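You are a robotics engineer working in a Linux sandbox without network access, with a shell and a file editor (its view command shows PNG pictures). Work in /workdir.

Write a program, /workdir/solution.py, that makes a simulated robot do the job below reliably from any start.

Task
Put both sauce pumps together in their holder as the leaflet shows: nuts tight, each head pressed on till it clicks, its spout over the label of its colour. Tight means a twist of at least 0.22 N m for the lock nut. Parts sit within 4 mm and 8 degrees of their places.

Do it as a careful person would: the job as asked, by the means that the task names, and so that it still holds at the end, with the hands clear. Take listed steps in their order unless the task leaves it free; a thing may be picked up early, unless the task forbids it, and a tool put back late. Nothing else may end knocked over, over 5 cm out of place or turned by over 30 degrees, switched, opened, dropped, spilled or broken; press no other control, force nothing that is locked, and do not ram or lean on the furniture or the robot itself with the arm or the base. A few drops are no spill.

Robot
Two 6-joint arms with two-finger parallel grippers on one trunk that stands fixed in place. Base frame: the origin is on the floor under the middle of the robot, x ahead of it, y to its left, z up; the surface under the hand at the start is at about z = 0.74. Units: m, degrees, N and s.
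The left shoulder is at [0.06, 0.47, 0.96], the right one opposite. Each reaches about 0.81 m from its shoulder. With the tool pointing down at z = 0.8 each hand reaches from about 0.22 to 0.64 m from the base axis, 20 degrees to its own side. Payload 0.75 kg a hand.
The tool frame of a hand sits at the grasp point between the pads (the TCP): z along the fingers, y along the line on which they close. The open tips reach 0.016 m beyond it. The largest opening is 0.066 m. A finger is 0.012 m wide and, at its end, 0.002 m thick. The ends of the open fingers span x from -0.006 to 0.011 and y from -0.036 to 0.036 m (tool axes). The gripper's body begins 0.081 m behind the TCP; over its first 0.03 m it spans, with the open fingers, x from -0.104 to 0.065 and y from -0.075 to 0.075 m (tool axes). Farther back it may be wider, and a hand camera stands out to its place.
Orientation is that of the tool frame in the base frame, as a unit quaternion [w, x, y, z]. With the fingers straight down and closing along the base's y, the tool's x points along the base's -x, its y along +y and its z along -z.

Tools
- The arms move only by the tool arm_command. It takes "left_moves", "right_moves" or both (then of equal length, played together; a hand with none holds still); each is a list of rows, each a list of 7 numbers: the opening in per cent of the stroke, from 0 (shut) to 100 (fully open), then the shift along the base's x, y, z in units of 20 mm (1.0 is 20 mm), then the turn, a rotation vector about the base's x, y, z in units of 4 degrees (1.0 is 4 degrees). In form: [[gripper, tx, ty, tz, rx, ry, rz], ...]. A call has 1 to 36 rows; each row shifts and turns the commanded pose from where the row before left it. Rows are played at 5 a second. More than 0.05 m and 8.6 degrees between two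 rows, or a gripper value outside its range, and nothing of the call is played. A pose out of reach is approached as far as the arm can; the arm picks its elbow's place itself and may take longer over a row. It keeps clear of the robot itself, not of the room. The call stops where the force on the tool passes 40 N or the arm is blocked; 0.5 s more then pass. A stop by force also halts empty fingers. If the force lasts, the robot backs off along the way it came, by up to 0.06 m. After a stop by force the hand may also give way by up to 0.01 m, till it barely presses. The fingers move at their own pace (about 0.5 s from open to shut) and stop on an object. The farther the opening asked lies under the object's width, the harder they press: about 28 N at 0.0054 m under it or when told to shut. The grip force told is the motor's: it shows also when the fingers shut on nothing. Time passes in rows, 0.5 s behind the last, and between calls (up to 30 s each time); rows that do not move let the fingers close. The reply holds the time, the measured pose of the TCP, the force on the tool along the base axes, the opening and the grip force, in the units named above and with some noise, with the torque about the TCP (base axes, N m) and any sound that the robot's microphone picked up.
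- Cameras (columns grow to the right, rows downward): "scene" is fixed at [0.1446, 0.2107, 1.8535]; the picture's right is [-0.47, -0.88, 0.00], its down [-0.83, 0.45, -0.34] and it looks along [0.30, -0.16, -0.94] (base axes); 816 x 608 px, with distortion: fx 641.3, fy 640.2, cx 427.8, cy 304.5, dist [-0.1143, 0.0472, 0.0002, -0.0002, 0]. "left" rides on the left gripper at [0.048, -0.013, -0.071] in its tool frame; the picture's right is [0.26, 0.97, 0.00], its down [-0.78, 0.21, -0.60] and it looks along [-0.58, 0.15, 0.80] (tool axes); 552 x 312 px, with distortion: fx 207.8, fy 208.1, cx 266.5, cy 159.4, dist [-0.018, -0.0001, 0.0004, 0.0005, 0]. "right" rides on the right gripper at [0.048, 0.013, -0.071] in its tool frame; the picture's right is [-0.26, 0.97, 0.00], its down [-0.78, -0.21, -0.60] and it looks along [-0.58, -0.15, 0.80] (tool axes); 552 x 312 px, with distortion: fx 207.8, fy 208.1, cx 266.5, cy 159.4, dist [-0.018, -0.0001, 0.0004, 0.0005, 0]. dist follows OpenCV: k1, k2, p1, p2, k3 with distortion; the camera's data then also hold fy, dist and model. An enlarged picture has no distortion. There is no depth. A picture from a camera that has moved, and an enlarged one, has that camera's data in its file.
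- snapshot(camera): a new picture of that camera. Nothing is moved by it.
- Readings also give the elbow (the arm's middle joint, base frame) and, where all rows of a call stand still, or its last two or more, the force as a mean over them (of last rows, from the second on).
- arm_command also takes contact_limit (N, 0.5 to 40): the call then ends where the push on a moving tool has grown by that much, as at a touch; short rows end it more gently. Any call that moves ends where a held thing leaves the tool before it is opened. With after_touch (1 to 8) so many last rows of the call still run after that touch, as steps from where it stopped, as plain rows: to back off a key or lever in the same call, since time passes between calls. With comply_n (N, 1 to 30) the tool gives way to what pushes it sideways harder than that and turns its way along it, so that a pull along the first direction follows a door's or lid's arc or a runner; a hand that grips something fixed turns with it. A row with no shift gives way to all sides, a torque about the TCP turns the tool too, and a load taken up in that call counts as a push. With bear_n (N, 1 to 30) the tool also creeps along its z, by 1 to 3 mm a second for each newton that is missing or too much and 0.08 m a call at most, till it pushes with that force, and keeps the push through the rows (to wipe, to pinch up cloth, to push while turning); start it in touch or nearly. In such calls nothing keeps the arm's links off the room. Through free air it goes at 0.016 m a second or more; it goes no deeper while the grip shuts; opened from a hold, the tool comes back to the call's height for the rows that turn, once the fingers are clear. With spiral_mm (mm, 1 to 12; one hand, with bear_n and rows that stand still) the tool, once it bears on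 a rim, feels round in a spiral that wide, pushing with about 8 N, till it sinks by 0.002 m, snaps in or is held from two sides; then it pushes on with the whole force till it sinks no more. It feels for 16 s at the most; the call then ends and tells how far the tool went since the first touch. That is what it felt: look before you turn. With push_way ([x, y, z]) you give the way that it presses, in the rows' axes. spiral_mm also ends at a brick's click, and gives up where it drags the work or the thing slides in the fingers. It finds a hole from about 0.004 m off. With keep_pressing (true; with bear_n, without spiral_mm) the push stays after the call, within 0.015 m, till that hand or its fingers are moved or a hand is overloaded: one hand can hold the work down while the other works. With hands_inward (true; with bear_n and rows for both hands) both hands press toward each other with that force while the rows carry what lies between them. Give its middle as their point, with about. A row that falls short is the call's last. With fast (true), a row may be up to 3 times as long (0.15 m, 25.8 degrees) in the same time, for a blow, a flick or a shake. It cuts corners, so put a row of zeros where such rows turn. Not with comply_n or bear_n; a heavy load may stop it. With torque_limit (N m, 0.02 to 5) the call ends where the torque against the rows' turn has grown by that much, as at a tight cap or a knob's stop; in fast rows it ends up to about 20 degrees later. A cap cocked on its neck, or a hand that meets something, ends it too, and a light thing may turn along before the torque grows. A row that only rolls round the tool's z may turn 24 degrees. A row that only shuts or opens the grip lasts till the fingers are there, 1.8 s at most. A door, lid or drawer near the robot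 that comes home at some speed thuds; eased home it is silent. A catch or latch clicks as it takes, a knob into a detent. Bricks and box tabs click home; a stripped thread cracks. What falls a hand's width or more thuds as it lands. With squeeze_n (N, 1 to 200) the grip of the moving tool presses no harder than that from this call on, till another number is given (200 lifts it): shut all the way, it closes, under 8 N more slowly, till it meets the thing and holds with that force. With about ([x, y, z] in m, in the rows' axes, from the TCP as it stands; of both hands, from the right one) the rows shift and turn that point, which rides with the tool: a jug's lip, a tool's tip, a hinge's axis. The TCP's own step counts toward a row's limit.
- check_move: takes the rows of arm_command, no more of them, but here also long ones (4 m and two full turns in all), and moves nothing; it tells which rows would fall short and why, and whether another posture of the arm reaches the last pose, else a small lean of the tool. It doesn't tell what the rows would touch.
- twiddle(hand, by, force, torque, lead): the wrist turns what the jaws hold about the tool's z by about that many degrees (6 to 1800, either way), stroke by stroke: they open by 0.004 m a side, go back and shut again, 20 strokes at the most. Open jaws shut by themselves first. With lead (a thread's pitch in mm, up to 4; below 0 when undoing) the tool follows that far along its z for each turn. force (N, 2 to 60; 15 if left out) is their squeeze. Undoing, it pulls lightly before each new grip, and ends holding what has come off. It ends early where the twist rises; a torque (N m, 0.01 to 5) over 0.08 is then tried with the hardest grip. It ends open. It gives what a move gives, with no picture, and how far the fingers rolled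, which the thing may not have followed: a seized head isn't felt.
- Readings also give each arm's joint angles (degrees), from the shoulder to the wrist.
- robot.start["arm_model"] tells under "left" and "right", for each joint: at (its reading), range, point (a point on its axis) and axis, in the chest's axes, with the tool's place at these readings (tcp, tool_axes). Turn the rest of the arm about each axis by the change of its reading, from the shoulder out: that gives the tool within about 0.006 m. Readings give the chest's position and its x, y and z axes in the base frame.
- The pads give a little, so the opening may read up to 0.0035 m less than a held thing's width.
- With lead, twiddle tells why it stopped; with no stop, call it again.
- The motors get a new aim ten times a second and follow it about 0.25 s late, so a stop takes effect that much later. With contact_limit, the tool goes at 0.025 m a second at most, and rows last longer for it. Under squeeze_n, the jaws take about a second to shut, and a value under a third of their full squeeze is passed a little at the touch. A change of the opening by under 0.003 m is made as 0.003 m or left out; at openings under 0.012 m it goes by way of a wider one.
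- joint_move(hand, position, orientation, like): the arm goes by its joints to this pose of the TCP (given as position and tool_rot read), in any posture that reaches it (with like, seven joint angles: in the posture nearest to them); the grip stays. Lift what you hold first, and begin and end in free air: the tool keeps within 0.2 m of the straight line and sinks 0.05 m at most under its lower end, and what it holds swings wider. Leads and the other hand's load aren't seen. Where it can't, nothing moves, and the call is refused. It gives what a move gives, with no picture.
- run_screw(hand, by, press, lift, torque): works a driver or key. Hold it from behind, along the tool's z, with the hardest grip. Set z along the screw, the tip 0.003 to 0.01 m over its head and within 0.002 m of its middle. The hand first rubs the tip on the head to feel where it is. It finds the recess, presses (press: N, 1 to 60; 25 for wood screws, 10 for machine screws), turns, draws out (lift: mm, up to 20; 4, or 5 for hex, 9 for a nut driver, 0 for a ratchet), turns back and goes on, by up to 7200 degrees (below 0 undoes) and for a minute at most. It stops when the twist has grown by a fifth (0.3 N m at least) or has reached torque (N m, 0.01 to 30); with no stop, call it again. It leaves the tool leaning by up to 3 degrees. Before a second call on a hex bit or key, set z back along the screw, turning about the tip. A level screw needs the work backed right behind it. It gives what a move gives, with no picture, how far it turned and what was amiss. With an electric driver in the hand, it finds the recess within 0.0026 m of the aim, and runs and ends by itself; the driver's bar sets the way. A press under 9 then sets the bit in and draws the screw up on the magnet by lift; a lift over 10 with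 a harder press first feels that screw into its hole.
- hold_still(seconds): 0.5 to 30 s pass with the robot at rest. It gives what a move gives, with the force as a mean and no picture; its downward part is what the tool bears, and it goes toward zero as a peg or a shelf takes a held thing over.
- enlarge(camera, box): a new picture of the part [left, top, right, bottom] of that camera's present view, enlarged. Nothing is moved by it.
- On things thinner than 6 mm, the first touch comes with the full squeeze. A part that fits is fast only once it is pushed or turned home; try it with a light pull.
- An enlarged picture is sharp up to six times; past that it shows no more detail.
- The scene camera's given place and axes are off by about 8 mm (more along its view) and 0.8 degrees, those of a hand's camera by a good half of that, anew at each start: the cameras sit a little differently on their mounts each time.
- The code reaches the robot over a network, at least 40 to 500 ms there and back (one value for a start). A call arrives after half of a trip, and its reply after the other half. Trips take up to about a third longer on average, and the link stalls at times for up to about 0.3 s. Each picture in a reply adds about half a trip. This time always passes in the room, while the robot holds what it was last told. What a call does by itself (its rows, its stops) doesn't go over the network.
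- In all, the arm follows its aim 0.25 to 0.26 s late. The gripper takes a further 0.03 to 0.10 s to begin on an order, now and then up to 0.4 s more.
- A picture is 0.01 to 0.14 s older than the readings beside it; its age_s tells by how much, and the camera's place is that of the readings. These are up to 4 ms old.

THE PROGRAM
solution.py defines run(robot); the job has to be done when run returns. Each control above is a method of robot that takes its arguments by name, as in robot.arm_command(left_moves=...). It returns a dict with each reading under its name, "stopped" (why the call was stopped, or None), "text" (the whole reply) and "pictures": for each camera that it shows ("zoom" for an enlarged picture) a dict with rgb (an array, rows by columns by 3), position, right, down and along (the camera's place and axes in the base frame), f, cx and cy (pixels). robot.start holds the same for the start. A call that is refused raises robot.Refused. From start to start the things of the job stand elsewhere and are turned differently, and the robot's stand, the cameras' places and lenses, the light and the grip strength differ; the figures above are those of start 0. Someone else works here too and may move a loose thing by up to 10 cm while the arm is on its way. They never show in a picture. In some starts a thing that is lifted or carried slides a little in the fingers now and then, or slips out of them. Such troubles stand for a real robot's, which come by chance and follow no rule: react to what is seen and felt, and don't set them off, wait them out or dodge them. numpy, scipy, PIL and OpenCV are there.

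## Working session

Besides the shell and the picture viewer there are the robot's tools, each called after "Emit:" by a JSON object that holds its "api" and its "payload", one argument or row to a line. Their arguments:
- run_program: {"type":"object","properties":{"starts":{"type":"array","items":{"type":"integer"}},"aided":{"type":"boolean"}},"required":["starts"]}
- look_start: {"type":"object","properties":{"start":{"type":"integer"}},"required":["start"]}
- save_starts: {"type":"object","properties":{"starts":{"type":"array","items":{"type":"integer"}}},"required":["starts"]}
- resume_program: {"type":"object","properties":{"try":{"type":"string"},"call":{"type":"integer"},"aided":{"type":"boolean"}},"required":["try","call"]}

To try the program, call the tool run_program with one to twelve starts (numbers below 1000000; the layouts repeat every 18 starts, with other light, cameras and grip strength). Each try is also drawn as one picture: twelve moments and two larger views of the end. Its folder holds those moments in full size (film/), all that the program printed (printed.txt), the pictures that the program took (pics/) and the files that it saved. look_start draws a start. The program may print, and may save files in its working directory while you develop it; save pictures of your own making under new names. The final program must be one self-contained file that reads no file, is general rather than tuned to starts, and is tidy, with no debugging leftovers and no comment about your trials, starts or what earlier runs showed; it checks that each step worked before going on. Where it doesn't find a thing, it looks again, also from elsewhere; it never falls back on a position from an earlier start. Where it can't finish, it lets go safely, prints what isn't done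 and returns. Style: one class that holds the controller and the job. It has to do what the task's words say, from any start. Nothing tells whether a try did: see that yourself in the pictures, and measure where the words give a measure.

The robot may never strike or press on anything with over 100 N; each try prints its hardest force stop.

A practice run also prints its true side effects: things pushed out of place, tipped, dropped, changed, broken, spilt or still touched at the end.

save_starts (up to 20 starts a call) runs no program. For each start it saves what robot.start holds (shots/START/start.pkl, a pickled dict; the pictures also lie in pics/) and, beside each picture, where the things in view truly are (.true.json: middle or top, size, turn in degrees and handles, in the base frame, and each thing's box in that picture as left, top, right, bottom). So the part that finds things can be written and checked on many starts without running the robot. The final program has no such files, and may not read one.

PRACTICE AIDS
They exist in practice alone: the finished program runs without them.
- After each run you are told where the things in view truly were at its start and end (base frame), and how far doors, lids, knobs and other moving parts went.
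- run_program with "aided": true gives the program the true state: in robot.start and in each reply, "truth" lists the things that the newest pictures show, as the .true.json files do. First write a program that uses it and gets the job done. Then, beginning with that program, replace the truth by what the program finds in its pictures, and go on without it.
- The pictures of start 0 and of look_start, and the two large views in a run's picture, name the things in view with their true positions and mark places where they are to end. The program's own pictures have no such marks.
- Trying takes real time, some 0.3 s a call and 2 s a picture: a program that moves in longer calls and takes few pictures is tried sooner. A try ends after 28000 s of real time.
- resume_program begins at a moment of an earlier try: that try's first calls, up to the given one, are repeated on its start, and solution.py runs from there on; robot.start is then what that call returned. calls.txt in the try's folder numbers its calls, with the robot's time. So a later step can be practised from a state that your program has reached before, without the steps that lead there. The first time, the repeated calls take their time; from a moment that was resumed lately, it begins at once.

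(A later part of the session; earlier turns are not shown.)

```bash
cd /workdir; cat src/d_ctl.py
```

```text
# ---------------------------------------------------------------- how each part is handled

def way(guide, mouth, release, bed, rest, height, depth, gape, widths, play, tilts=(25, 20, 30, 35, 40),
        squeeze=200, grasp=.0012, fit=.001):
    """A part meets its guide at the height mouth, is let go at release and ends at rest on its bed.

    It is gripped at its own height, depth beyond the TCP, and then parts the fingers by widths.
    Once in place it has some play: across, up, in tilt and in spin."""
    return Record(guide=guide, mouth=mouth, travel=mouth - release, bed=bed, rest=rest, height=height, depth=depth,
                  gape=gape, widths=widths, play=np.array(play) * [.001, .001, DEG, DEG], tilts=np.array(tilts) * DEG,
                  squeeze=squeeze, grasp=grasp, fit=fit)


HEAD = way('plunger', .1, .092, 'plunger', .0905, .019, .012, .056, (.031, .041), (.6, 1.5, 2.5, 4), (30, 25, 35, 40), fit=.0007)
WAYS = {
    'jar': way('holder', .095, .012, 'holder', .012, .102, .004, .02, (.0008, .006), (1.1, .2, .15, 1.2),
               (20, 10, 30, 40, 50), grasp=.0015, fit=.0015),
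    'cover': way('jar', .11, .099, 'jar', .101, .023, .01, .06, (.036, .044), (.8, .2, .15, 1)),
    'barrel': way('cover', .031, -.08, 'cover', -.0855, .1215, .008, .056, (.036, .043), (.5, .3, .2, 0),
                  (25, 20, 30, 35, 40, 45)),
    'ball': way('barrel', .126, .126, 'barrel', .003, .008, .0155, .03, (.011, .0175), (.5, .5, 0, 0), (0,),
                squeeze=10, grasp=.0006, fit=.0015),
    'spring': way('barrel', .126, .098, 'barrel', .028, .05, .008, .04, (.018, .027), (.5, .5, .3, 0),
                  squeeze=6, grasp=.0008, fit=.0007),
    'plunger': way('barrel', .126, .09, 'barrel', .088, .06, .006, .026, (.006, .012), (.3, 1, 1, 0)),
    'nut': way('plunger', .079, .022, 'cover', .0295, .016, .01, .066, (.046, .054), (.5, .7, .4, 0), fit=.0007),
    'collar': way('plunger', .1, .048, 'plunger', .043, .009, .0145, .04, (.017, .024), (.4, .7, .7, 0),
                  grasp=.0008, fit=.0007),
    'red head': HEAD,
    'yellow head': HEAD,
}
STEPS = ('jar', 'cover', 'barrel', 'ball', 'spring', 'plunger', 'nut', 'collar', 'head')
SEARCH_ORDER = ('jar', 'cover', 'barrel', 'nut', 'ball', 'collar', 'red head', 'yellow head', 'plunger', 'spring')
PITCH, NUT_SEAT, TWIST = .003, .0205, .34
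PRESSES = (4, 8, 12, 15, 18, 21, 24, 26.5, 29, 31, 33, 35)
SPOUT_WAY, SPOUT_ASIDE = -np.pi / 2, 45 * DEG
WALLS = ([((x, y, .088), np.pi / 2) for x in (-.1145, 0, .1145) for y in (-.025, 0, .025)]
         + [((x, y, .088), 0.) for x in (-.08, -.06, -.04, .04, .06, .08) for y in (-.054, .054)])

# How far a thing may unexpectedly have moved: across, up, in tilt and in spin.
SLIDE = (.003, .005, 4 * DEG, 3 * DEG)
STILL = (.0005, .0005, 1 * DEG, .5 * DEG)
NUDGE = (.002, .0005, .3 * DEG, 2 * DEG)
STUCK = (.002, .006, 2.5 * DEG, 3 * DEG)

REACH = .598
STRAY = np.square([.0015] * 3 + [.3 * DEG] * 3)
SAGGING = [1, 2, 4]
FINEST_STEP = np.array([.015, .03, .05, .08, .06, .15]) * DEG
PAD = np.array([.002, 0, 0])
WORKTOP = (.22, .72, -.62, .62)
SURVEY = ((.24, .47, 1.03, 0, 0), (.25, .27, 1.03, -15, 0), (.27, .16, 1.02, 60, 5), (.36, .10, 1.02, 55, 18),
          (.40, .16, 1.03, 25, 12), (.44, .30, 1.01, 20, 28), (.42, .38, 1.03, -5, 10), (.36, .22, 1.02, -65, 5))
SURVEY_SHIFTS = (0., .03, -.03)


# ---------------------------------------------------------------- the controller and the job

class PumpFitter:
    """Sees, moves and does the job. A step that goes wrong raises RuntimeError and is tried again."""

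    def __init__(self, robot):
        self.robot = robot
        self.doubt = np.zeros((0, 0))
        self.things, self.pumps, self.done, self.sounds = [], [], [], ''
        self.arms = self.left, self.right = self.new_arm('left', 1), self.new_arm('right', -1)
        self.read(robot.start)

    # ------------------------------------------------------------ what is known, and how well

    def new_slot(self, sigmas):
        first = len(self.doubt)
        self.doubt = block_diag(self.doubt, np.diag(np.square(sigmas)))
        return np.arange(first, len(self.doubt))

    def new_arm(self, name, side):
        start = self.robot.start
        given, picture = start['arm_model'][name], start['pictures'][name]
        chest = pose(start['chest position'], Rotation.from_matrix(np.array(start['chest axes']).T).as_matrix())
        tool = chest @ pose(given['tcp'], Rotation.from_matrix(np.array(given['tool_axes']).T).as_matrix())
        rest, mount = np.array(given['at'])[JOINTS] * DEG, inv(tool) @ camera_pose(picture)
        return Record(kind='arm', name=name, side=side, tool=tool, rest=rest, q=rest, lens=picture, given_mount=mount,
                      points=apply(chest, np.array(given['point'])[JOINTS]),
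                      axes=unit(np.array(given['axis'])[JOINTS] @ chest[:3, :3].T),
                      offsets=np.zeros(6), offset_slot=self.new_slot([2.2 * DEG] * 6),
                      sag=np.zeros(6), sag_slot=self.new_slot([.2 * DEG] * 3),
                      mount=mount, mount_slot=self.new_slot([.003, .003, .008] + [.5 * DEG] * 3),
                      stray=np.eye(4), stray_slot=self.new_slot(np.sqrt(STRAY)),
                      lag=np.zeros(6), width=.066, opening=.066, load=None, taken_at=None)

    def new_thing(self, kind, shape=None):
        """A thing's pose T is taken in the frame of what it is on: an arm, another thing or None for the base."""
        thing = Record(kind=kind, shape=shape or MODELS[kind], T=np.eye(4), on=None, slot=self.new_slot([0] * 6),
                       lost=True, home=None)
        self.things.append(thing)
        return thing

    def reset(self, slot, variances, keep=0.):
        self.doubt[slot] *= keep
        self.doubt[:, slot] *= keep
        self.doubt[slot, slot] += variances

    def suppose(self, thing, T, slack, on=None):
        """Take the thing to be at T, give or take slack, whatever was known of it."""
        thing.T, thing.on, thing.lost = inv(self.where(on)) @ T, on, False
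        self.loosen(thing, slack, 0.)

    def loosen(self, thing, slack, keep=1.):
        across, up, tilt, spin = slack
        self.reset(thing.slot, np.square([across, across, up, tilt, tilt, spin * bool(thing.shape.period)]), keep)

    def jostle(self, pump, keep=.6):
        """The holder may have been nudged, and the parts in it may have moved within their play."""
        self.loosen(self.holder, (.0007, .0001, .03 * DEG, .3 * DEG))
        for part in pump.parts.values():
            if part.home is not None:
                if 'head' in part.kind:
                    part.home = pose(part.home[:3, 3], yaw=bearing(part.T[:, 0]))
                part.T = between(part.home, part.T, keep)
                self.loosen(part, np.sqrt(1 - keep ** 2) * WAYS[part.kind].play, keep)

    def forget_stray(self, arm, keep=0.):
        """The part of an arm's error that no constant explains fades as its posture changes."""
        arm.stray = small(keep * gap(arm.stray, np.eye(4)))
        self.reset(arm.stray_slot, (1 - keep ** 2) * STRAY, keep)

    def remember(self):
        return self.doubt.copy(), [(item, dict(vars(item))) for item in (*self.arms, *self.things)]

    def recall(self, memory):
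        self.doubt = memory[0].copy()
        for item, state in memory[1]:
            vars(item).update(state)

    def correct(self, change):
        for arm in self.arms:
            arm.offsets = arm.offsets + change[arm.offset_slot]
            arm.sag = arm.sag + change[arm.sag_slot] @ np.eye(6)[SAGGING]
            arm.mount = arm.mount @ small(change[arm.mount_slot])
            arm.stray = arm.stray @ small(change[arm.stray_slot])
        for thing in self.things:
            thing.T = thing.T @ small(change[thing.slot])

    def bias(self, arm, q):
        return arm.offsets + arm.sag * loads(arm, q)

    def tool(self, arm, q=None):
        """Where the tool truly is."""
        q = arm.q if q is None else q
        return chain(arm, q + self.bias(arm, q))[0] @ arm.stray

    def where(self, item):
        if item is None:
            return np.eye(4)
        return self.tool(item) if item.kind == 'arm' else self.where(item.on) @ item.T

    def tool_sway(self, arm, q, pivot):
        """How the tool's pose, taken about pivot, depends on all the unknowns."""
        T, points, axes = chain(arm, q + self.bias(arm, q))
        J = np.zeros((6, len(self.doubt)))
        J[:, arm.offset_slot] = jacobian(points, axes, pivot)
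        J[:, arm.sag_slot] = (J[:, arm.offset_slot] * loads(arm, q))[:, SAGGING]
        J[:, arm.stray_slot] = lever(T, pivot)
        return J

    def seen_sway(self, view, thing, pivot):
        """The same for a thing's pose as the view shows it."""
        J = -self.tool_sway(view.arm, view.q, pivot)
        J[:, view.arm.mount_slot] = -lever(view.T, pivot)
        while thing is not None and thing.kind != 'arm':
            J[:, thing.slot] = lever(self.where(thing), pivot)
            thing = thing.on
        return J if thing is None else J + self.tool_sway(thing, thing.q, pivot)

    # ------------------------------------------------------------ seeing

    def other(self, arm):
        return self.left if arm is self.right else self.right

    def photograph(self, arm, points=None, finest=.00018):
        """A picture by the arm's camera, enlarged round the points if there are any."""
        lens = arm.lens
        size = np.array(lens['rgb'].shape[1::-1], float)
        low, high = np.zeros(2), size
        if points is not None:
            c = apply(inv(self.tool(arm) @ arm.mount), points)
            slope = np.clip(c[:, :2] / np.maximum(c[:, 2:], .01), -1.4, 1.4)
            uv = lens['f'] * slope * (1 + lens['dist'][0] * norm(slope)[:, None] ** 2) + [lens['cx'], lens['cy']]
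            share = max((np.ptp(uv, axis=0) / size).max(), finest * lens['f'] / max(np.median(c[:, 2]), .01), 1 / 6)
            half = size * min(share, 1) / 2
            middle = np.clip((uv.min(0) + uv.max(0)) / 2, half, size - half)
            low, high = middle - half, middle + half
        reply = self.robot.enlarge(camera=arm.name, box=[int(round(v)) for v in (*low, *high)])
        view = new_view(reply['pictures']['zoom'])
        self.moved(arm, solve(arm, view.T @ inv(arm.given_mount), arm.q))
        view.arm, view.q = arm, arm.q
        self.place_view(view)
        for hand in self.arms:
            for corners in finger_hulls(hand.width):
                blank_out(view, apply(self.tool(hand), corners), .0006 if hand is arm else .002)
        return view

    def place_view(self, view):
        view.T = self.tool(view.arm, view.q) @ view.arm.mount
        return view

    def bodies(self, but=()):
        return [(thing.shape, self.where(thing)) for thing in self.things
                if not thing.lost and all(thing is not other for other in but)]

    def measure(self, view, thing):
        """Fit the thing in the view, within what is known of both."""
        T, eye = self.where(thing), self.place_view(view).T[:3, 3]
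        floor = thing.shape.sunk - 1e-6 if thing.on is None else -1.
        P, _ = edges(thing.shape, T, eye, floor=floor)
        if not len(P):
            return None
        others = [(shape, F) for shape, F in self.bodies([thing]) if in_the_way(shape, F, P, eye)]
        P = P[unhidden(P, eye, others)]
        if len(P) < 12:
            return None
        pivot, size, rough = P.mean(0), norm(P - P.mean(0)).max() + .001, thing.shape.rough
        J, ray = self.seen_sway(view, thing, pivot), pivot - eye
        blur = block_diag(np.outer(ray, ray) * (.004 + .7 * rough / size) ** 2 + np.eye(3) * rough ** 2,
                          np.eye(3) * (rough / size + .001) ** 2)
        before = J @ self.doubt @ J.T + blur
        view = softened(view) if thing.shape.wiry else view
        result = fit(view, lambda M: edges(thing.shape, M @ T, eye, others, floor), pivot, before)
        if result is None or result.count < 12 or result.surprise > 5:
            return None
        result.support /= thing.shape.plain
        result.J, result.before, result.merit = J, before, result.support - .006 * result.surprise ** 2
        return result

    def sight(self, view, thing, loose=None, slack=None):
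        """Fit the thing in the view and learn from a good fit. Gives the share of its edges that show.

        Where the fit is doubtful, try also whether the thing loose has moved by as much as slack."""
        result = self.measure(view, thing)
        if loose is not None and (result is None or result.merit < .88):
            known = self.doubt.copy()
            self.loosen(loose, slack)
            if thing.on is not view.arm:
                self.reset(view.arm.stray_slot, 2 * STRAY, 1.)
            moved = self.measure(view, thing)
            if moved and moved.count >= 20 and moved.merit > max(result.merit + .05 if result else 0, SEEN):
                log('      moved', thing.kind, result and (round(float(result.support), 2), round(float(result.surprise), 1)))
                result = moved
            else:
                self.doubt = known
        self.last_fit = result
        if result is None:
            return 0.
        if result.support >= SEEN:
            gain = np.linalg.solve(result.before, result.J @ self.doubt).T
            self.correct(gain @ result.step)
            self.doubt -= gain @ (result.before - result.spread) @ gain.T
        return result.support

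    def look(self, arm, things, points=None, slack=None):
        """Take a picture of the things and fit them. Tells of each whether it was seen.

        With slack, the last of them may be that far from where it is thought to be."""
        if points is None:
            points = np.concatenate([self.points_of(thing) for thing in things])
        view = self.view = self.photograph(arm, widened(points, .012))
        seen = []
        for thing in things:
            if slack is not None and thing is things[-1]:
                doubt = thing, slack
            elif thing.on is not None and thing.on.kind == 'arm':
                doubt = thing, SLIDE if thing.on is arm or thing.kind == 'spring' else STILL
            else:
                doubt = thing if thing.on is None else self.holder, NUDGE
            before = self.where(thing)  # log
            seen.append(self.sight(view, thing, *doubt) >= SEEN)
            log_look(self, arm, thing, before)
        save(self, view)
        return seen

    def points_of(self, thing):
        return apply(self.where(thing), shape_points(thing.shape))

    def find_mount(self, arm):
        """Learn where the camera sits from the outline of its own fingers."""
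        fingers = self.new_thing('fingers', fingers_model(arm.width))
        fingers.on = arm
        for points in (None, self.points_of(fingers)):
            view = self.photograph(arm, points)
            view.blind = bordered(0 * view.blind)
            level = np.percentile(view.image.max(2), 75)
            view.image = np.minimum(view.image, .5 * level) * 200 / level
            self.sight(view, fingers)
        self.things.pop()

    # ------------------------------------------------------------ moving

    def moved(self, arm, q):
        self.forget_stray(arm, np.exp(-norm((q - arm.q)[:5]) / (50 * DEG)))
        arm.lag, arm.q = arm.lag - (q - arm.q), q

    def read(self, reply):
        """Take in a reply. Position, orientation and joint angles are each rounded, so use all three."""
        weights = np.r_[[1 / .00005] * 3, [1 / (.035 * DEG)] * 9]
        for arm in self.arms:
            w, *xyz = reply[arm.name + '_tool_rot']
            T = pose(reply[arm.name + '_position'], Rotation.from_quat([*xyz, w]).as_matrix())
            q = np.array(reply[arm.name + '_joint angles'])[JOINTS] * DEG
            F, points, axes = chain(arm, q)
            J = np.r_[jacobian(points, axes, F[:3, 3]), np.eye(6)] * weights[:, None]
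            self.moved(arm, q + np.linalg.lstsq(J, np.r_[gap(T, F), np.zeros(6)] * weights, rcond=None)[0])
            arm.width = reply[arm.name + '_grip_width']
        self.stop = reply.get('stopped') or ''
        self.twist = {arm.name: reply[arm.name + '_wrist_torque'][2] for arm in self.arms}
        self.sounds += ' '.join(text for text in reply.get('text', '').splitlines() if text.startswith('heard'))
        log_reply(self, reply)

    def joints_for(self, arm, G, q):
        """The readings at which the tool is truly at G."""
        true = solve(arm, G @ inv(arm.stray), q + self.bias(arm, q))
        return true - self.bias(arm, true - self.bias(arm, q))

    def play(self, arm, aims, rest=1, **options):
        """Lead the arm's command through the joint angles aims."""
        rows, last = [], command(arm, arm.q + arm.lag)
        grip = float(np.clip(arm.opening / .066 * 100, 0, 100))
        for q in aims:
            T = command(arm, q)
            step, last = gap(T, last), T
            n = int(max(norm(step[:3]) / .048, norm(step[3:]) / (8.3 * DEG))) + 1
            rows += [[grip, *(step[:3] / .02 / n).tolist(), *(step[3:] / (4 * DEG) / n).tolist()]] * n
        rows += [[grip, 0, 0, 0, 0, 0, 0]] * rest
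        if len(aims):
            arm.lag = aims[-1] - arm.q
        for first in range(0, len(rows), 36):
            self.read(self.robot.arm_command(**{arm.name + '_moves': rows[first:first + 36]}, **options))
            if self.stop:
                arm.lag = np.zeros(6)
                break
        part = arm.load
        if part is not None and arm.width < WAYS[part.kind].widths[0]:
            part.T, part.on, part.lost, arm.load = self.where(part), None, True, None
            raise RuntimeError(f'the {part.kind} slipped out of the fingers')

    def path_to(self, arm, goal, q, pace, least=4):
        """Joint angles along the straight way from q to the true tool pose goal, easing in and out."""
        T, path = self.tool(arm, q), [q]
        miss = gap(goal, T)
        for s in eased(max(least, int(1.5 * max(norm(miss[:3]), norm(miss[3:]) * .3) / pace) + 1)):
            path.append(self.joints_for(arm, between(T, goal, s), path[-1]))
        return path[1:]

    def follow(self, arm, path, trust=1., resume=2, **options):
        """Take the joints along the path, going on where a held thing has only slid in the fingers.

        A joint moves only when its command leads it by its friction band, so the command is given
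        that lead on the way and loses it at the end. What the joints then fall short by is put
        down to the lead, as far as trust says; it has to be 0 where something may be touched."""
        path = np.array([arm.q, *path])
        path = np.where(abs(path - arm.q).max(0) > FINEST_STEP, path, arm.q)
        aims, lead = [], arm.lag
        for before, q in zip(path, path[1:]):
            sense = np.sign(q - before) * (abs(q - before) > 1e-6)
            new = np.where(sense != 0, sense * friction(arm, q), lead)
            if norm(new - lead) > DEG and norm(q - before) < 2 * DEG:
                aims.append(before + new)
            lead = new
            aims.append(q + lead)
        self.play(arm, aims + [q + lead, q + lead, q], rest=0, **options)
        arm.lag = arm.lag * (1 - trust * (abs(path - path[0]).max(0) > 0))
        if 'left the tool' in self.stop and resume:
            self.play(arm, [], rest=2)
            self.follow(arm, path[norm(path - arm.q).argmin():], trust, resume - 1, **options)

    def glide(self, arm, *goals, pace=.04, **options):
        """Go straight from one true tool pose to the next."""
        path = [arm.q]
        for goal in goals:
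            path += self.path_to(arm, goal, path[-1], pace)
        self.follow(arm, path[1:], **options)

    def approach(self, arm, G, height=.005, **options):
        """Come down to G with each joint from the same side as ever, so that its errors repeat."""
        q = self.joints_for(arm, G, arm.q)
        high = self.joints_for(arm, raised(G, height), q)
        sense = np.where(abs(q - high) > 10 * DEG * height, np.sign(q - high), 1)
        back = high - sense * .3 * DEG
        high = np.where(sense * (q - high) < 0, q, high)
        path = [arm.q + (back - arm.q) * s for s in (.3, .8, 1)] + [back + (high - back) * s for s in (.5, 1)]
        self.follow(arm, path + [high + (q - high) * s for s in (.35, .7, .9, 1)], **options)

    def settle_at(self, arm, goal, across, up, tip=np.eye(4)):
        """Bring the tool to goal() till its point tip is off by less than so much across and up."""
        for tries in range(7):
            miss = gap(goal() @ tip, self.tool(arm) @ tip)
            if max(norm(miss[:2]) / across, abs(miss[2]) / up, norm(miss[3:]) / DEG) < 1 + .15 * max(tries - 3, 0):
                break
            self.approach(arm, goal(), trust=max(.8 - .2 * tries, .4))

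    def bear(self, arm, q, force, point):
        """Command the soft joints so far beyond q that the tool, held there, pushes at point with force."""
        _, points, axes = chain(arm, q + self.bias(arm, q))
        first, last = arm.q + arm.lag, q + force @ jacobian(points, axes, point)[:3] / STIFFNESS
        self.play(arm, [first + (last - first) * s for s in eased(4 + int(norm(last - first) / (3 * DEG)))], rest=2)

    def set_grip(self, arm, opening, **options):
        """Open or shut the fingers and wait till they rest."""
        arm.opening = opening
        self.play(arm, [], rest=3 + 3 * (options.get('squeeze_n', 200) < 200), **options)
        for _ in range(4 * (opening == 0)):
            before = arm.width
            self.play(arm, [])
            if abs(arm.width - before) < .0004:
                break

    # ------------------------------------------------------------ ways through the room

    def radial(self, arm, point):
        return bearing(point - arm.points[1])

    def room(self, arm, G, width=None, bodies=None):
        """How near the hand at G, with what it holds, comes to anything."""
        points = [hand_points(round(arm.opening if width is None else width, 3))]
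        if arm.load is not None:
            points.append(apply(arm.load.T, shape_points(arm.load.shape)))
        return clearance(apply(G, np.concatenate(points)), self.bodies([arm.load]) if bodies is None else bodies)

    def strain(self, arm, G):
        """A cost that grows as G nears the end of the arm's reach, or twists or straightens its wrist."""
        far, bend = stretch(arm, G), wrist_bend(arm, G)
        twist = wrap(facing(G) - self.radial(arm, G[:3, 3]))
        return ((max(far - .56, .25 - far, 0) / .03) ** 2 + 100 * (far > REACH)
                + (twist / (60 * DEG)) ** 2 + (twist / (85 * DEG)) ** 8
                + (max(.08 - bend[0], 0) / .04) ** 2 + (max(.32 - norm(bend), 0) / .08) ** 2)

    def within_reach(self, arm, G):
        out = apply(G, [0, 0, -.2]) - arm.points[1]
        return pose(-unit(out * [1, 1, 0]) * 1.1 * max(norm(out) - REACH, 0)) @ G

    def travel(self, arm, G):
        """Go to G, over whatever is in the way."""
        F, bodies = self.tool(arm), self.bodies([arm.load])
        n = 2 + int(norm(gap(G, F) * [1, 1, 1, .2, .2, .2]) / .02)
        wanted = [(s, min(.025, .02 * n * min(s, 1 - s))) for s in np.arange(1, n) / n]
        ends = [F, G]
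        for z in np.arange(min(F[2, 3], G[2, 3]), 1.13, .015):
            ends = [self.within_reach(arm, raised(T, max(z - T[2, 3], 0))) for T in (F, G)]
            if all(self.room(arm, between(*ends, s), bodies=bodies) > least for s, least in wanted):
                break
        self.glide(arm, *[T for T, near in zip(ends, (F, G)) if norm(gap(T, near)) > .002], G)
        if self.stop:
            raise RuntimeError(f'the {arm.name} arm was stopped on its way')

    def rise(self, arm, height, **options):
        self.glide(arm, self.within_reach(arm, raised(self.tool(arm), height)), **options)

    def park(self, arm):
        G = aimed((.33, .40 * arm.side, 1.04), 0, 10 * DEG)
        if norm(gap(G, self.tool(arm))[:3]) > .03:
            self.travel(arm, G)

    def watch(self, arm, point, across):
        """Have the arm's camera look at point, as nearly at right angles to the bearing across as may be."""
        bodies, options = self.bodies([self.other(arm).load]), []
        for yaw in self.radial(arm, point) + np.arange(-50, 51, 10) * DEG:
            for slope in (15 * DEG, 25 * DEG, 35 * DEG):
                eye = point + .3 * (UP * np.sin(slope) - heading(yaw) * np.cos(slope))
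                G = aimed(eye, yaw, 55 * DEG - slope) @ pose(-arm.mount[:3, 3])
                ray = point + UP * .005 + np.outer(np.linspace(.15, .6, 10), eye - point)
                cost = self.strain(arm, G) + 4 * np.cos(yaw - across) ** 2 + slope
                cost += max(.03 - clearance(ray, bodies), 0) / .01 + 100 * (self.room(arm, G, .066, bodies) < .025)
                options.append((cost, G))
        G = best(options)
        if norm(gap(G, self.tool(arm)) * [1, 1, 1, .2, .2, .2]) > .02:
            arm.opening = .066
            self.travel(arm, G)
```

```bash
cd /workdir; cat src/e_job.py src/f_run.py src/dev.py src/x.py mk.sh ed.py
```

```text
    # ------------------------------------------------------------ finding the things

    def survey(self, arms, shift=0.):
        """Pictures of the worktop from many places, all of them shifted by so much."""
        views = []
        for arm in arms:
            self.park(self.other(arm))
            for x, y, z, yaw, tilt in SURVEY:
                self.travel(arm, aimed((x + shift, (y + shift) * arm.side, z), -(yaw * DEG + 5 * shift) * arm.side, tilt * DEG))
                views.append(self.photograph(arm))
            self.park(arm)
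        return views

    def study(self, views, thing):
        """Fit the thing in pictures taken earlier. Gives its supports in those that show it."""
        supports = []
        for view in views:
            if shows(view, project(self.place_view(view), self.points_of(thing))).mean() > .25:
                self.forget_stray(view.arm)
                supports.append(self.sight(view, thing))
                self.forget_stray(view.arm)
        return np.array(supports)

    def find_holder(self, views):
        holder, area = self.holder, (.32, .58, -.11, .15) if self.holder.home is None else (.29, .68, -.2, .19)
        holder.lost = True
        central = sorted(views, key=lambda view: -shows(view, project(view, spots('', .1, .8, 24)[0][1] + (.45, .03, 0))).sum())
        guesses = [(merit, T, view) for view in central[:4] for merit, T in scan([self.place_view(view)], holder.shape, area, TABLE)[:1]]
        before, options = self.remember(), []
        for _, T, first in sorted(guesses, key=lambda guess: -guess[0]):
            order = sorted(views, key=lambda view: (view.arm is not first.arm, norm(view.q - first.q)))
            for yaw in (0, np.pi):
                self.recall(before)
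                self.suppose(holder, T @ pose(yaw=yaw), (.02, .0005, .001, 5 * DEG))
                supports = self.study(order, holder)
                front = matched([self.place_view(view) for view in views], DRIP_TRAY, holder.T, others=self.bodies(), unseen=.4)
                log('holder', supports, front, holder.T[:3, 3] * 1000, bearing(holder.T[:, 0]) / DEG)
                if (supports >= SEEN).sum() >= 2:
                    options.append((-supports.mean() - .7 * front[0], self.remember()))
            if any(cost < -1.15 for cost, _ in options):
                break
        self.recall(best(options) if options else before)

    def find_parts(self, kind, views, area):
        """Look through the views for the lost parts of that kind."""
        lost = [part for part in self.parts[kind] if part.lost]
        shape, outside = MODELS[kind], shape_points(MODELS[kind])
        guesses = scan([self.place_view(view) for view in views], shape, area, TRAY - .001, self.bodies()) if lost else []
        for part in lost:
            part.shape = shape
            before, options = self.remember(), []
            free = [T for _, T in guesses if clearance(apply(T, outside), self.bodies()) > -.004
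                    and clearance(apply(T, (outside + outside.mean(0)) / 2), self.bodies()) > .002]
            for T in free[:5]:
                self.recall(before)
                sure = on_tray(views, shape, T)
                self.suppose(part, raised(T, .001 if sure else -.002), (.004, .0004 if sure else .0025, .2 * DEG, 5 * DEG))
                supports = self.study(sorted(views, key=lambda view: norm(view.T[:3, 3] - T[:3, 3])), part)
                colour = tinted([self.place_view(view) for view in views], shape.spots, part.T)[0]
                score = np.sort(supports)[-4:].sum() / np.clip(len(supports), 2, 4) * min(1, colour / .5)
                log(kind, supports, 'colour %.2f score %.2f' % (colour, score), part.T[:3, 3] * 1000, sure)
                if score > SEEN:
                    options.append((-score - .15 * sure, self.remember()))
                if score > .75 and sure:
                    break
            self.recall(best(options) if options else before)

    def read_labels(self, views):
        """Tell the pumps by their labels. Where these don't show they are as in the leaflet: red on the left."""
        fronts = [view for view in views if apply(inv(self.holder.T), self.place_view(view).T[:3, 3])[1] < -.1]
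        redness = {x: tinted(fronts, [('red', P)], self.holder.T)[0] - tinted(fronts, [('yellow', P)], self.holder.T)[0]
                   for x, P in LABELS.items()}
        log('labels', redness)
        red = .06 if redness[.06] > redness[-.06] + .2 else -.06
        self.pumps = [Record(x=x, colour='red' if x == red else 'yellow', parts={}) for x in LABELS]

    def find_all(self):
        for arm in self.arms:
            self.park(arm)
        for arm in self.arms:
            self.find_mount(arm)
        self.holder = self.new_thing('holder')
        self.parts = {kind: [self.new_thing(kind) for _ in range(1 if 'head' in kind else 2)] for kind in SEARCH_ORDER}
        for shift in SURVEY_SHIFTS:
            views = self.survey(self.arms, shift)
            if self.holder.lost:
                self.find_holder(views)
            for kind in SEARCH_ORDER:
                arm = self.arm_for(kind)
                area = (.26, .65, *sorted((.1 * arm.side, .57 * arm.side)))
                self.find_parts(kind, [view for view in views if view.arm is arm], WORKTOP if shift else area)
            missing = sorted({thing.kind for thing in self.things if thing.lost})
            if not missing:
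                self.holder.home = self.holder.T
                self.read_labels(views)
                return views
        raise RuntimeError('not found: ' + ', '.join(missing))

    def find_again(self, part):
        """Look for a lost part, first round its last place. Tells whether it was found."""
        x, y = part.T[:2, 3]
        near = (x - .13, x + .13, y - .13, y + .13)
        for arms, shift, area in (([self.left if y > 0 else self.right], 0., near), (self.arms, SURVEY_SHIFTS[1], WORKTOP)):
            if part.lost:
                self.find_parts(part.kind, self.survey(arms, shift), area)
        return not part.lost

    def check_holder(self, arm):
        """Have the arm see that the holder is where it is thought to be, or else find it again."""
        self.park(self.other(arm))
        self.watch(arm, self.holder.T[:3, 3] + UP * .1, self.radial(arm, self.holder.T[:3, 3]) + np.pi / 2)
        if self.look(arm, [self.holder], slack=(.008, .0005, .1 * DEG, 4 * DEG))[0]:
            return
        for shift in SURVEY_SHIFTS:
            self.find_holder(self.survey([arm], shift))
            if not self.holder.lost:
                return
        raise RuntimeError('the holder was not found again')


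def run(robot):
    PumpFitter(robot).work()


import pickle, resource, os, time, sys, traceback
np.set_printoptions(precision=2, suppress=True, linewidth=200)
class Counter:
    def __init__(s, robot):
        s._r = robot; s.n = 0; s.start = robot.start; s.Refused = robot.Refused; s.truth = robot.start.get('truth')
    def __getattr__(s, k):
        f = getattr(s._r, k)
        def g(**kw):
            s.n += 1
            r = f(**kw)
            if r.get('truth') is not None: s.truth = r['truth']
            if k != 'enlarge':
                with open('calls.pkl', 'ab') as out:
                    pickle.dump((s.n, k, kw, {a: b for a, b in r.items() if a not in ('pictures', 'truth', 'arm_model')}, [x.name for x in traceback.extract_stack()[-8:-1]]), out)
            return r
        return g
def slim(view):
    return Record(**{k: v for k, v in vars(view).items() if k not in ('image', 'maps')})
def fat(view):
    view.image = view.rgb.astype(np.float32); view.maps = {}; return view
LOG = None
def log(*a):
    global LOG
    if LOG is None: LOG = open('log.txt', 'a')
    print(*a, file=LOG, flush=True)
def dump(job, name, **extra):
    d = {k: v for k, v in vars(job).items() if k not in ('robot', 'view')}
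    d['reply'] = {k: v for k, v in job.reply.items() if k != 'pictures'}
    shapes = [t.shape for t in job.things]
    for t in job.things: t.shape = None
    pickle.dump((d, extra), open(name, 'wb'))
    for t, x in zip(job.things, shapes): t.shape = x
def load(name, robot=None):
    d, extra = pickle.load(open(name, 'rb'))
    job = PumpFitter.__new__(PumpFitter); vars(job).update(d); job.robot = robot
    for t in job.things: t.shape = MODELS.get(t.kind)
    return job, extra
def drawn(job, view, things=None, scale=2, flip=True):
    job.place_view(view)
    im = cv2.resize(view.rgb, None, fx=scale, fy=scale, interpolation=cv2.INTER_CUBIC)
    for t in ([t for t in job.things if not t.lost] if things is None else things):
        P, D = edges(t.shape, job.where(t), view.T[:3, 3], job.bodies([t]))
        if not len(P): continue
        uv = project(view, P); n = across(view, P, D); ok = shows(view, uv)
        for p, m in zip((uv[ok] + .5) * scale - .5, n[ok]):
            d = np.array([-m[1], m[0]]) * 1.2
            cv2.line(im, tuple(np.round((p - d) * 16).astype(int)), tuple(np.round((p + d) * 16).astype(int)), (255, 0, 255), 1, cv2.LINE_AA, 4)
    return im[::-1, ::-1].copy() if flip else im
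S = np.array([1e3, 1e3, 1e3, 57.3, 57.3, 57.3])
def save(job, view):
    os.makedirs('o', exist_ok=True)
    cv2.imwrite('o/%03d.jpg' % job.robot.n, drawn(job, view, scale=1.5)[:, :, ::-1], [1, 92])
    v = slim(view); v.blind = np.packbits(v.blind)
    dump(job, 'o/%03d.pkl' % job.robot.n, view=v)
def shot(name):
    job, e = load(name); v = e['view']; v.blind = np.unpackbits(v.blind)[:v.size.prod()].reshape(v.size[::-1])
    return job, job.place_view(fat(v))
def begin(robot, ckpt):
    if ckpt is None:
        return PumpFitter(Counter(robot))
    job, e = load('/workdir/runs/' + ckpt, Counter(robot)); job.robot.n = e['n']
    return job
def mark(job, name):
    dump(job, name + '.pkl', n=job.robot.n); log('== mark', name, 'call', job.robot.n, 't %.0f' % job.reply['t'], time.strftime('%H:%M:%S'), 'cpu %.0f' % time.process_time(), 'rss', resource.getrusage(0).ru_maxrss // 1024)
def truth(job, *names):
    for t in job.robot.truth or []:
        if not names or any(n in t['name'] for n in names): log('   truth', t['name'], t['centre'], t['yaw'], t['tilt'], t['foot_top_z'])
NAMES={'jar':'square sauce jar','cover':'jar cover','barrel':'pump barrel','plunger':'pump plunger','spring':'return spring','ball':'valve ball','collar':'portion collar','nut':'lock nut','red head':'red pump head','yellow head':'yellow pump head','holder':'sauce pump holder'}
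MIDDLE={'jar':(0,0,.055),'cover':(0,0,.0155),'barrel':(0,0,.063),'plunger':(0,0,.05),'spring':(0,0,.03),'ball':(0,0,.008),'collar':(0,0,.007),'nut':(0,0,.0125),'red head':(.0345,0,.014),'yellow head':(.0345,0,.014),'holder':(0,-.027,.0475)}
def truth_of(job, thing, truth=None):
    tr = [x for x in (truth or getattr(job.robot, 'truth', None) or []) if x['name'] == NAMES.get(thing.kind)]
    if not tr: return ''
    T = job.where(thing); P = apply(T, MIDDLE[thing.kind])
    x = min(tr, key=lambda x: norm(np.array(x['centre']) - P))
    return 'T[%.0f %.0f %.0f y%.0f t%d z%.3f]' % (*((np.array(x['centre']) - P) * 1e3), wrap(x['yaw'] - bearing(T[:, 0]) / DEG, thing.shape.period / DEG) if thing.shape.period else x['yaw'], x['tilt'], x['foot_top_z'][0])
def log_look(job, arm, thing, before):
    f = job.last_fit
    log('   look', job.robot.n, arm.name[0], thing.kind, '%.2f n%d s%.1f' % (f.support, f.count, f.surprise) if f else 'none', np.round(gap(job.where(thing), before) * S, 1) if f and f.support >= SEEN else '', truth_of(job, thing))
def log_reply(job, reply):
    job.reply = reply
    heard = [l for l in reply.get('text', '').splitlines() if l.startswith('heard')]
    if reply.get('stopped') or heard: log('STOP' if reply.get('stopped') else 'HEARD', getattr(job.robot, 'n', 0), reply.get('stopped'), heard, reply['left_grip_width'], reply['right_grip_width'])
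    first = reply.get('text', '').split('\n')[0]
    if not reply.get('stopped') and first and not first.startswith('t:'): log('   text', getattr(job.robot, 'n', 0), first[:200])
def run(robot):
    job = begin(robot, None)
    try:
        job.work()
    except Exception:
        log(traceback.format_exc())
    mark(job, 'end')
#!/bin/bash
cd /workdir
if [ "$1" = final ]; then cat src/a_geom.py src/b_shapes.py src/c_vision.py src/d_ctl.py src/e_job.py src/e2_job.py src/f_run.py > solution.py
else cat src/a_geom.py src/b_shapes.py src/c_vision.py src/d_ctl.py src/e_job.py src/e2_job.py src/dev.py > core.py; cat core.py src/${1:-x}.py > solution.py; fi
python3 -c "import ast;ast.parse(open('solution.py').read())"
def sub(f,a,b,n=1):
    s=open(f).read(); assert s.count(a)>=1,(f,a); assert n!=1 or s.count(a)==1,(f,a,s.count(a)); open(f,'w').write(s.replace(a,b))
def cut(f,a,b,new):
    s=open(f).read(); i=s.index(a); j=s.index(b,i+1) if b else len(s); open(f,'w').write(s[:i]+new+s[j:])
A,B,C,D,E1,E2=['/workdir/src/'+x+'.py' for x in('a_geom','b_shapes','c_vision','d_ctl','e_job','e2_job')]
```

```bash
cd /workdir; sed -n 1,330p src/e2_job.py
```

```text
    # ------------------------------------------------------------ bringing the holder within reach

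    def overreach(self, T, limit):
        """How far the pockets of the holder at T lie beyond that distance from the shoulders."""
        pockets = apply(T, [(pump.x, 0, 0) for pump in self.pumps])
        return max(0, *(norm((pockets - arm.points[1])[:, :2]).max() - limit for arm in self.arms))

    def shove(self, arm, shift):
        """Move the hand, and the holder with it, by shift with just the force that this takes."""
        start, force, n = self.tool(arm), 4., int(norm(shift) / .012) + 1
        for G in (pose(shift * s / n) @ start for s in range(1, n + 1)):
            while force < 30:
                miss = (G - self.tool(arm))[:3, 3] * [1, 1, 0]
                if miss @ unit(shift) < .005:
                    break
                self.bear(arm, self.joints_for(arm, G, arm.q), force * unit(miss), G[:3, 3])
                force += 1.5 * ((G - self.tool(arm))[:3, 3] @ unit(miss) > max(norm(miss) - .004, .005))
                log('   shove', force, (G - self.tool(arm))[:3, 3] * 1000, self.reply[arm.name + '_force'], arm.width)
        self.bear(arm, arm.q, np.zeros(3), start[:3, 3])
        return (self.tool(arm) - start)[:3, 3] * [1, 1, 0]

    def holder_moved(self, arm, shift):
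        self.suppose(self.holder, pose(shift) @ self.holder.T, (.008, .0003, .03 * DEG, 5 * DEG))
        self.look(arm, [self.holder])
        self.check_holder(self.other(arm))

    def draw_holder_near(self, views):
        """Pull the holder by a wall, no farther than it takes for both arms to reach both pockets."""
        holder = self.holder
        steps = np.arange(-.3, .3, .006)
        grid = np.stack(np.meshgrid(steps, steps, [.006]), -1).reshape(-1, 3) + holder.T[:3, 3]
        trays = grid[tinted([self.place_view(view) for view in views], spots('blue', 0, 0, 1), np.eye(4), grid) > .35]
        taken = np.concatenate([trays, *(self.points_of(thing) for thing in self.things if thing is not holder)])
        steps = np.arange(-.12, .121, .008)
        shifts = np.stack(np.meshgrid(steps, steps, [0.]), -1).reshape(-1, 3)
        for _ in range(2):
            if not self.overreach(holder.T, .692):
                return
            ranked = sorted(shifts, key=lambda shift: norm(shift) + 5 * self.overreach(pose(shift) @ holder.T, .675))
            least = min(.012, clearance(taken, [(holder.shape, holder.T)]))
            shift = next(shift for shift in ranked if self.points_of(holder)[:, 0].min() + shift[0] > .26 or shift[0] > -.001
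                         if all(clearance(taken - s * shift, [(holder.shape, holder.T)]) > least - .001 for s in (.5, 1)))
            if norm(shift) < .01:
                return
            options = []
            for arm in self.arms:
                for point, along in WALLS:
                    for yaw, tilt in product((along, along + np.pi), np.array([25, 35, 45]) * DEG):
                        hold = aimed(point, yaw, tilt, .004)
                        G, lever_arm = holder.T @ hold, holder.T[:3, :3] @ point
                        cost = self.strain(arm, raised(G, .03)) + self.strain(arm, pose(shift) @ G) + tilt
                        cost += (np.cross(lever_arm, unit(shift))[2] / .015) ** 2 - 20 * lever_arm @ unit(shift)
                        cost += 100 * (self.room(arm, pose(shift) @ G, .05, self.bodies([holder])) < .015)
                        options.append((cost, (arm, hold)))
            arm, hold = best(options)
            log('drag', shift * 1000, arm.name, hold[:3, 3] * 1000, 'least', least, min(o[0] for o in options))
            self.park(self.other(arm))
            arm.opening = .05
            self.travel(arm, raised(holder.T @ hold, .04))
            self.look(arm, [holder])
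            self.glide(arm, raised(holder.T @ hold, .006))
            self.settle_at(arm, lambda: holder.T @ hold, .002, .004)
            self.set_grip(arm, 0, squeeze_n=200)
            made = self.shove(arm, shift) if .01 < arm.width < .03 else np.zeros(3)
            self.set_grip(arm, .05)
            self.rise(arm, .06)
            before = holder.T[:3, 3]
            self.holder_moved(arm, made)
            log('dragged', made * 1000, (holder.T[:3, 3] - before) * 1000, gap(holder.T, holder.home) * S)

    def push_holder_back(self):
        """Push the holder back with both fingertips till it stands near where it stood."""
        holder = self.holder
        for _ in range(3):
            miss = apply(inv(holder.T) @ holder.home, [0, -.014, 0]) + [0, .014, 0]
            if norm(miss) < .038:
                return
            options = []
            for axis, half in ((0, .122), (1, .0615)):
                normal = np.eye(3)[axis] * np.sign(miss[axis])
                for arm, tilt in product(self.arms, np.array([45, 55, 65]) * DEG):
                    touch = aimed(UP * .07 - half * normal, bearing(normal), tilt) @ pose((.002, 0, -.0183))
                    G, shift = holder.T @ touch, holder.T[:3, :3] @ normal * abs(miss[axis])
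                    cost = self.strain(arm, G) + self.strain(arm, pose(shift) @ G) + tilt - 200 * abs(miss[axis])
                    cost += 100 * (self.room(arm, G, .066, self.bodies([holder])) < .012)
                    options.append((cost, (arm, touch, shift)))
            arm, touch, shift = best(options)
            log('push back', shift * 1000, arm.name, min(o[0] for o in options))
            self.park(self.other(arm))
            arm.opening = .066
            self.travel(arm, pose(-.04 * unit(shift)) @ holder.T @ touch)
            self.look(arm, [holder])
            self.glide(arm, holder.T @ touch, pace=.015, trust=0)
            made = self.shove(arm, shift - .012 * unit(shift))
            self.glide(arm, pose(-.04 * unit(shift)) @ self.tool(arm))
            self.holder_moved(arm, made)
            log('pushed', made * 1000, gap(holder.T, holder.home) * S)

    # ------------------------------------------------------------ taking a part

    def arm_for(self, kind):
        return self.left if kind in ('jar', 'cover') else self.right

    def grasp(self, kind, yaw, tilt):
        """The tool pose, in a round part's frame, that has the part between the middles of the pads."""
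        return aimed(UP * WAYS[kind].height, yaw, tilt, WAYS[kind].depth) @ pose(-PAD)

    def holds(self, kind):
        """Tool poses, in the part's frame, at which it may be taken, each with a cost."""
        way, yaws = WAYS[kind], np.arange(0, 360, 10) * DEG
        if kind == 'jar':
            return [(3 * abs(tilt - way.tilts[0]), pose(yaw=yaw) @ aimed((0, side, way.height), 0, tilt, way.depth))
                    for yaw, side, tilt in product(yaws[::9], (-.0443, .0443), way.tilts)]
        return [(3 * abs(tilt - way.tilts[0]), self.grasp(kind, yaw, tilt))
                for yaw, tilt in product(yaws, way.tilts) if 'head' not in kind or abs(wrap(yaw, np.pi)) < SPOUT_ASIDE]

    def placing(self, arm, kind, pump, hold, known):
        """The best turn for setting a part in with that hold, after its cost. Costs are kept in known."""
        way, seat, options = WAYS[kind], self.seat(kind, pump), []
        others = self.bodies([arm.load, self.holder, *pump.parts.values()])
        for yaw in np.arange(0, 360, 90 if kind in ('jar', 'cover') else 10) * DEG:
            G = seat @ pose(yaw=yaw) @ hold
            key = tuple(np.round(G[:3] * 500).astype(int).flat)
            if key not in known:
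                known[key] = max(self.strain(arm, raised(G, .014)), self.strain(arm, raised(G, -way.travel)))
                if known[key] < 120:
                    near = clearance(apply(raised(G, -way.travel), hand_points(way.gape)), others)
                    known[key] += (max(.02 - near, 0) / .006) ** 2
            left_to_turn = abs(wrap(yaw - SPOUT_WAY)) if 'head' in kind else 0
            options.append((known[key] + min(5 * left_to_turn, .6) + .2 * left_to_turn, yaw))
        return min(options)

    def choose_hold(self, arm, parts, pump, attempt=0):
        """The handiest of the parts and the hold for it. Later attempts lean to other holds."""
        options, known, chance = [], {}, np.random.default_rng(attempt)
        for part in parts:
            way, others = WAYS[part.kind], self.bodies([part, *(pump.parts.values() if self.over_seat(part, pump) else ())])
            for cost, hold in self.holds(part.kind):
                G = part.T @ hold
                cost += max(self.strain(arm, G), self.strain(arm, raised(G, .04))) + min(attempt, 2) * .4 * chance.random()
                if cost < 20:
                    near = min(self.room(arm, raised(G, up), way.gape, others) for up in (0, .03))
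                    cost += (max(.015 - near, 0) / .005) ** 2 + self.placing(arm, part.kind, pump, hold, known)[0]
                    options += [(cost, (part, hold))] * bool(near > .002)
        if not options:
            raise RuntimeError(f'the {parts[0].kind} is out of reach')
        log('  hold cost %.1f tilt %.0f' % (min(o[0] for o in options), 180 - lean(best(options)[1]) / DEG))
        return best(options)

    def over_seat(self, part, pump):
        return norm(gap(self.where(part), self.seat(part.kind, pump))[:2]) < .02

    def confirm(self, arm, part, close=False):
        """See that the part still stands where the hand is going."""
        memory = self.remember()
        seen = self.look(arm, [part])[0]
        colour = tinted([self.view], part.shape.spots, part.T)[0]
        log('      colour %.2f' % colour)
        if not (seen and colour > .25 or close and colour > .5):
            self.recall(memory)
            part.lost = True
            raise RuntimeError(f'the {part.kind} is not where it was')

    def find_coils(self, arm, spring):
        """From near by a spring shows its wire. Find where that begins."""
        view, options = self.photograph(arm, widened(self.points_of(spring), .012)), []
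        for phase in np.arange(16) * np.pi / 8:
            spring.shape = spring_model(phase)
            result = self.measure(view, spring)
            options.append((-result.merit if result else 0, phase))
        log('      coils', np.array([o[0] for o in options]))
        spring.phase = best(options)
        spring.shape = spring_model(spring.phase)

    def pick(self, arm, part, hold, pump):
        way = WAYS[part.kind]

        def goal(height=0.):
            return raised(part.T @ hold, height)
        arm.opening = way.gape
        self.travel(arm, self.within_reach(arm, goal(.04)))
        self.loosen(part, (.002, 0, 0, 2 * DEG))
        if part.kind == 'spring':
            self.find_coils(arm, part)
        self.confirm(arm, part)
        self.glide(arm, goal(.02), goal(.008))
        self.confirm(arm, part, close=True)
        self.settle_at(arm, goal, way.grasp, 2 * way.grasp)
        self.set_grip(arm, 0, squeeze_n=way.squeeze)
        log('  shut', arm.width, self.reply[arm.name + '_finger_force'], gap(self.tool(arm), goal()) * S)
        if not way.widths[0] < arm.width < way.widths[1]:
            raise RuntimeError(f'the fingers missed the {part.kind}')
        arm.load, arm.taken_at = part, self.tool(arm)
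        self.suppose(part, part.T, (.0015, .001, 2 * DEG, 2 * DEG), arm)
        if part.kind == 'spring':
            part.shape = spring_model(part.phase, held=True)
            self.loosen(part, (.0015, 0, 2 * DEG, 0))
        self.lift_clear(arm, pump)
        self.look(arm, [part])
        if part.kind == 'ball':
            middle, known = apply(part.T, UP * .008), {}
            frames = [pose(middle, aimed(middle, 0, tilt * DEG)[:3, :3].T) @ pose(UP * -.008) for tilt in (25, 30, 35, 40)]
            part.T = best((self.placing(arm, 'ball', pump, inv(T), known)[0] - 3 * lean(T), T) for T in frames)
            self.loosen(part, (.001, .001, 0, 0), 0.)

    def lift_clear(self, arm, pump):
        """Lift the held part straight off its stand, or out of the pump."""
        part = arm.load
        depth = gap(self.seat(part.kind, pump), self.where(part))[2]
        self.rise(arm, max(depth + .018, .005) if self.over_seat(part, pump) else .035, pace=.015)

    # ------------------------------------------------------------ setting it in

    def member(self, name, pump):
        return self.holder if name == 'holder' else pump.parts[name]

    def seat(self, kind, pump, height=0.):
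        """The upright pose of a part at that height over the place where it meets its guide."""
        way = WAYS[kind]
        T = self.where(self.member(way.guide, pump)) @ pose((pump.x * (kind == 'jar'), 0, 0))
        top = .1 if way.guide == 'plunger' else way.mouth
        return pose(apply(T, UP * (top + min(height, 0))) + UP * (way.mouth - top + max(height, 0)), yaw=bearing(T[:, 0]))

    def look_at_joint(self, arm, part, pump, slack=None):
        """Fit the part together with what it goes on. Tells whether its guide was seen, and whether it was."""
        guide, kind = self.member(WAYS[part.kind].guide, pump), part.kind
        below = [pump.parts.get('nut', pump.parts['barrel'])] if guide.kind == 'plunger' else []
        below = [thing for thing in below if thing is not part]
        rim = spots('', .06 if kind in ('jar', 'cover') else .024, -.07 if below else -.025)[0][1]
        points = np.r_[self.points_of(part), apply(self.seat(kind, pump), rim)]
        points = points[points[:, 2] >= points[-1, 2] - .001 - .07 * (kind in ('nut', 'collar'))]
        if part.on is arm:
            return self.look(arm, [part, *below, guide], points)[::-1][::len(below) + 1]
        return self.look(arm, [*below, guide, part], points, slack)[-2:]

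    def bring(self, arm, part, pump, attempt):
        """Carry the held part over its seat. Gives the tool pose as a function of its height over it."""
        yaw = self.placing(arm, part.kind, pump, inv(part.T), {})[1]

        def goal(height):
            return self.seat(part.kind, pump, height) @ pose(yaw=yaw) @ inv(part.T)
        aside = (0, 0, 30 * DEG, -30 * DEG)[attempt % 4]
        self.watch(self.other(arm), self.seat(part.kind, pump, .01)[:3, 3], facing(goal(0)) + aside)
        self.travel(arm, self.within_reach(arm, goal(.018)))
        return goal

    def line_up(self, arm, part, pump, goal):
        way = WAYS[part.kind]
        self.jostle(pump)
        for _ in range(3):
            self.loosen(part, (.0005, .0007, .5 * DEG, .5 * DEG))
            known = goal(0)
            guide_seen, part_seen = np.any([self.look_at_joint(eye, part, pump) for eye in (arm, self.other(arm))], 0)
            if not guide_seen:
                self.rise(arm, .03)
                self.check_holder(self.other(arm))
            if not (guide_seen and part_seen):
                raise RuntimeError(f'the {part.kind} or the {way.guide} under it could not be seen')
            change = gap(goal(0) @ part.T, known @ part.T)
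            self.settle_at(arm, lambda: goal(.005), way.fit, .0025, part.T)
            log('  off', gap(self.tool(arm) @ part.T, goal(.005) @ part.T) * S, 'change', change * S)
            if norm(change[:3]) < 2.5 * way.fit:
                break

    def offset(self, part, pump):
        """How far the part is aside of its way into the pump, and how deep it is in."""
        T = self.where(part)
        depth = gap(self.seat(part.kind, pump), T)[2]
        return norm(gap(self.seat(part.kind, pump, -depth), T)[:2]), depth

    def enter(self, arm, part, pump, goal):
        """Lower the part in stages, so that it is never pressed hard on a rim."""
        way, soft = WAYS[part.kind], part.kind == 'spring'
        stages = sorted({min(depth, way.travel) for depth in ((.005, .014, 1) if soft else (.009, .025, 1))} - {0})
        for depth in stages:
            if depth == stages[0]:
                self.rise(arm, self.offset(part, pump)[1] - depth, pace=.015, trust=0)
            else:
                self.glide(arm, goal(-depth), pace=.015, trust=0)
            if depth < .02:
                self.loosen(part, (.0007, .001, 1 * DEG, .5 * DEG))
                self.look_at_joint(self.other(arm), part, pump)
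            elif self.offset(part, pump)[1] < depth - .006:
                arm.lag = arm.lag / 2
                self.glide(arm, goal(-depth), pace=.015, trust=0)
            aside, reached = self.offset(part, pump)
            log('  enter %.0f' % (1000 * depth), gap(self.where(part), self.seat(part.kind, pump)) * S, self.reply[arm.name + '_force'])
            if reached < max(depth - .012, .001 if soft else .002) or soft and depth < .02 and aside > .0028:
                raise RuntimeError(f'the {part.kind} caught on the {way.guide}')

    def press_on(self, arm, head, pump, goal):
        """Push the held head straight down on its stem, harder and harder, till it clicks."""
        self.sounds, trim = '', np.zeros(6)

        def upright():
            return self.joints_for(arm, goal(-self.offset(head, pump)[1]), arm.q)
        for force in PRESSES:
            self.bear(arm, upright() + trim, -force * UP, apply(self.where(head), UP * HEAD.height))
            trim = trim + .8 * (upright() - arm.q)
            clicked = 'snap' in self.sounds or 'click' in self.sounds
            log('   press', force, self.reply[arm.name + '_force'], self.reply[arm.name + '_wrist_torque'], gap(self.tool(arm), goal(0)) * S, trim / DEG, arm.width)
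            if clicked or self.stop or self.offset(head, pump)[0] > .007:
                break
        self.bear(arm, upright(), np.zeros(3), self.tool(arm)[:3, 3])
        self.loosen(head, (.001, .002, 2 * DEG, 1 * DEG))
        self.jostle(pump)
        seen = self.look_at_joint(self.other(arm), head, pump)[1]
        log('  pressed', clicked, seen, np.array(self.offset(head, pump)) * 1000)
        if not (clicked or seen and self.offset(head, pump)[1] > HEAD.mouth - HEAD.rest - .002):
            raise RuntimeError(f'the {head.kind} did not click')

    def put_in_place(self, part, pump, T):
        """Note that the part, last seen at T, has come to rest in the pump."""
        way = WAYS[part.kind]
        bed = self.member(way.bed, pump)
        yaw = bearing((inv(self.where(bed)) @ T)[:, 0]) if 'head' in part.kind else 0.
        part.home = pose((pump.x * (part.kind == 'jar'), 0, way.rest), yaw=yaw)
        self.suppose(part, self.where(bed) @ part.home, way.play, bed)
        pump.parts[part.kind] = part

    def take_back(self, part, pump, lost):
        """Note that the part is not in its place after all."""
        del pump.parts[part.kind]
        self.suppose(part, self.where(part), (.002, .001, 1 * DEG, 2 * DEG))
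        part.home, part.lost = None, lost

    def let_go(self, arm, part, pump):
        """Open the fingers, draw back and see that the part has come to rest in its place."""
        T, helper = self.where(part), self.other(arm)
```

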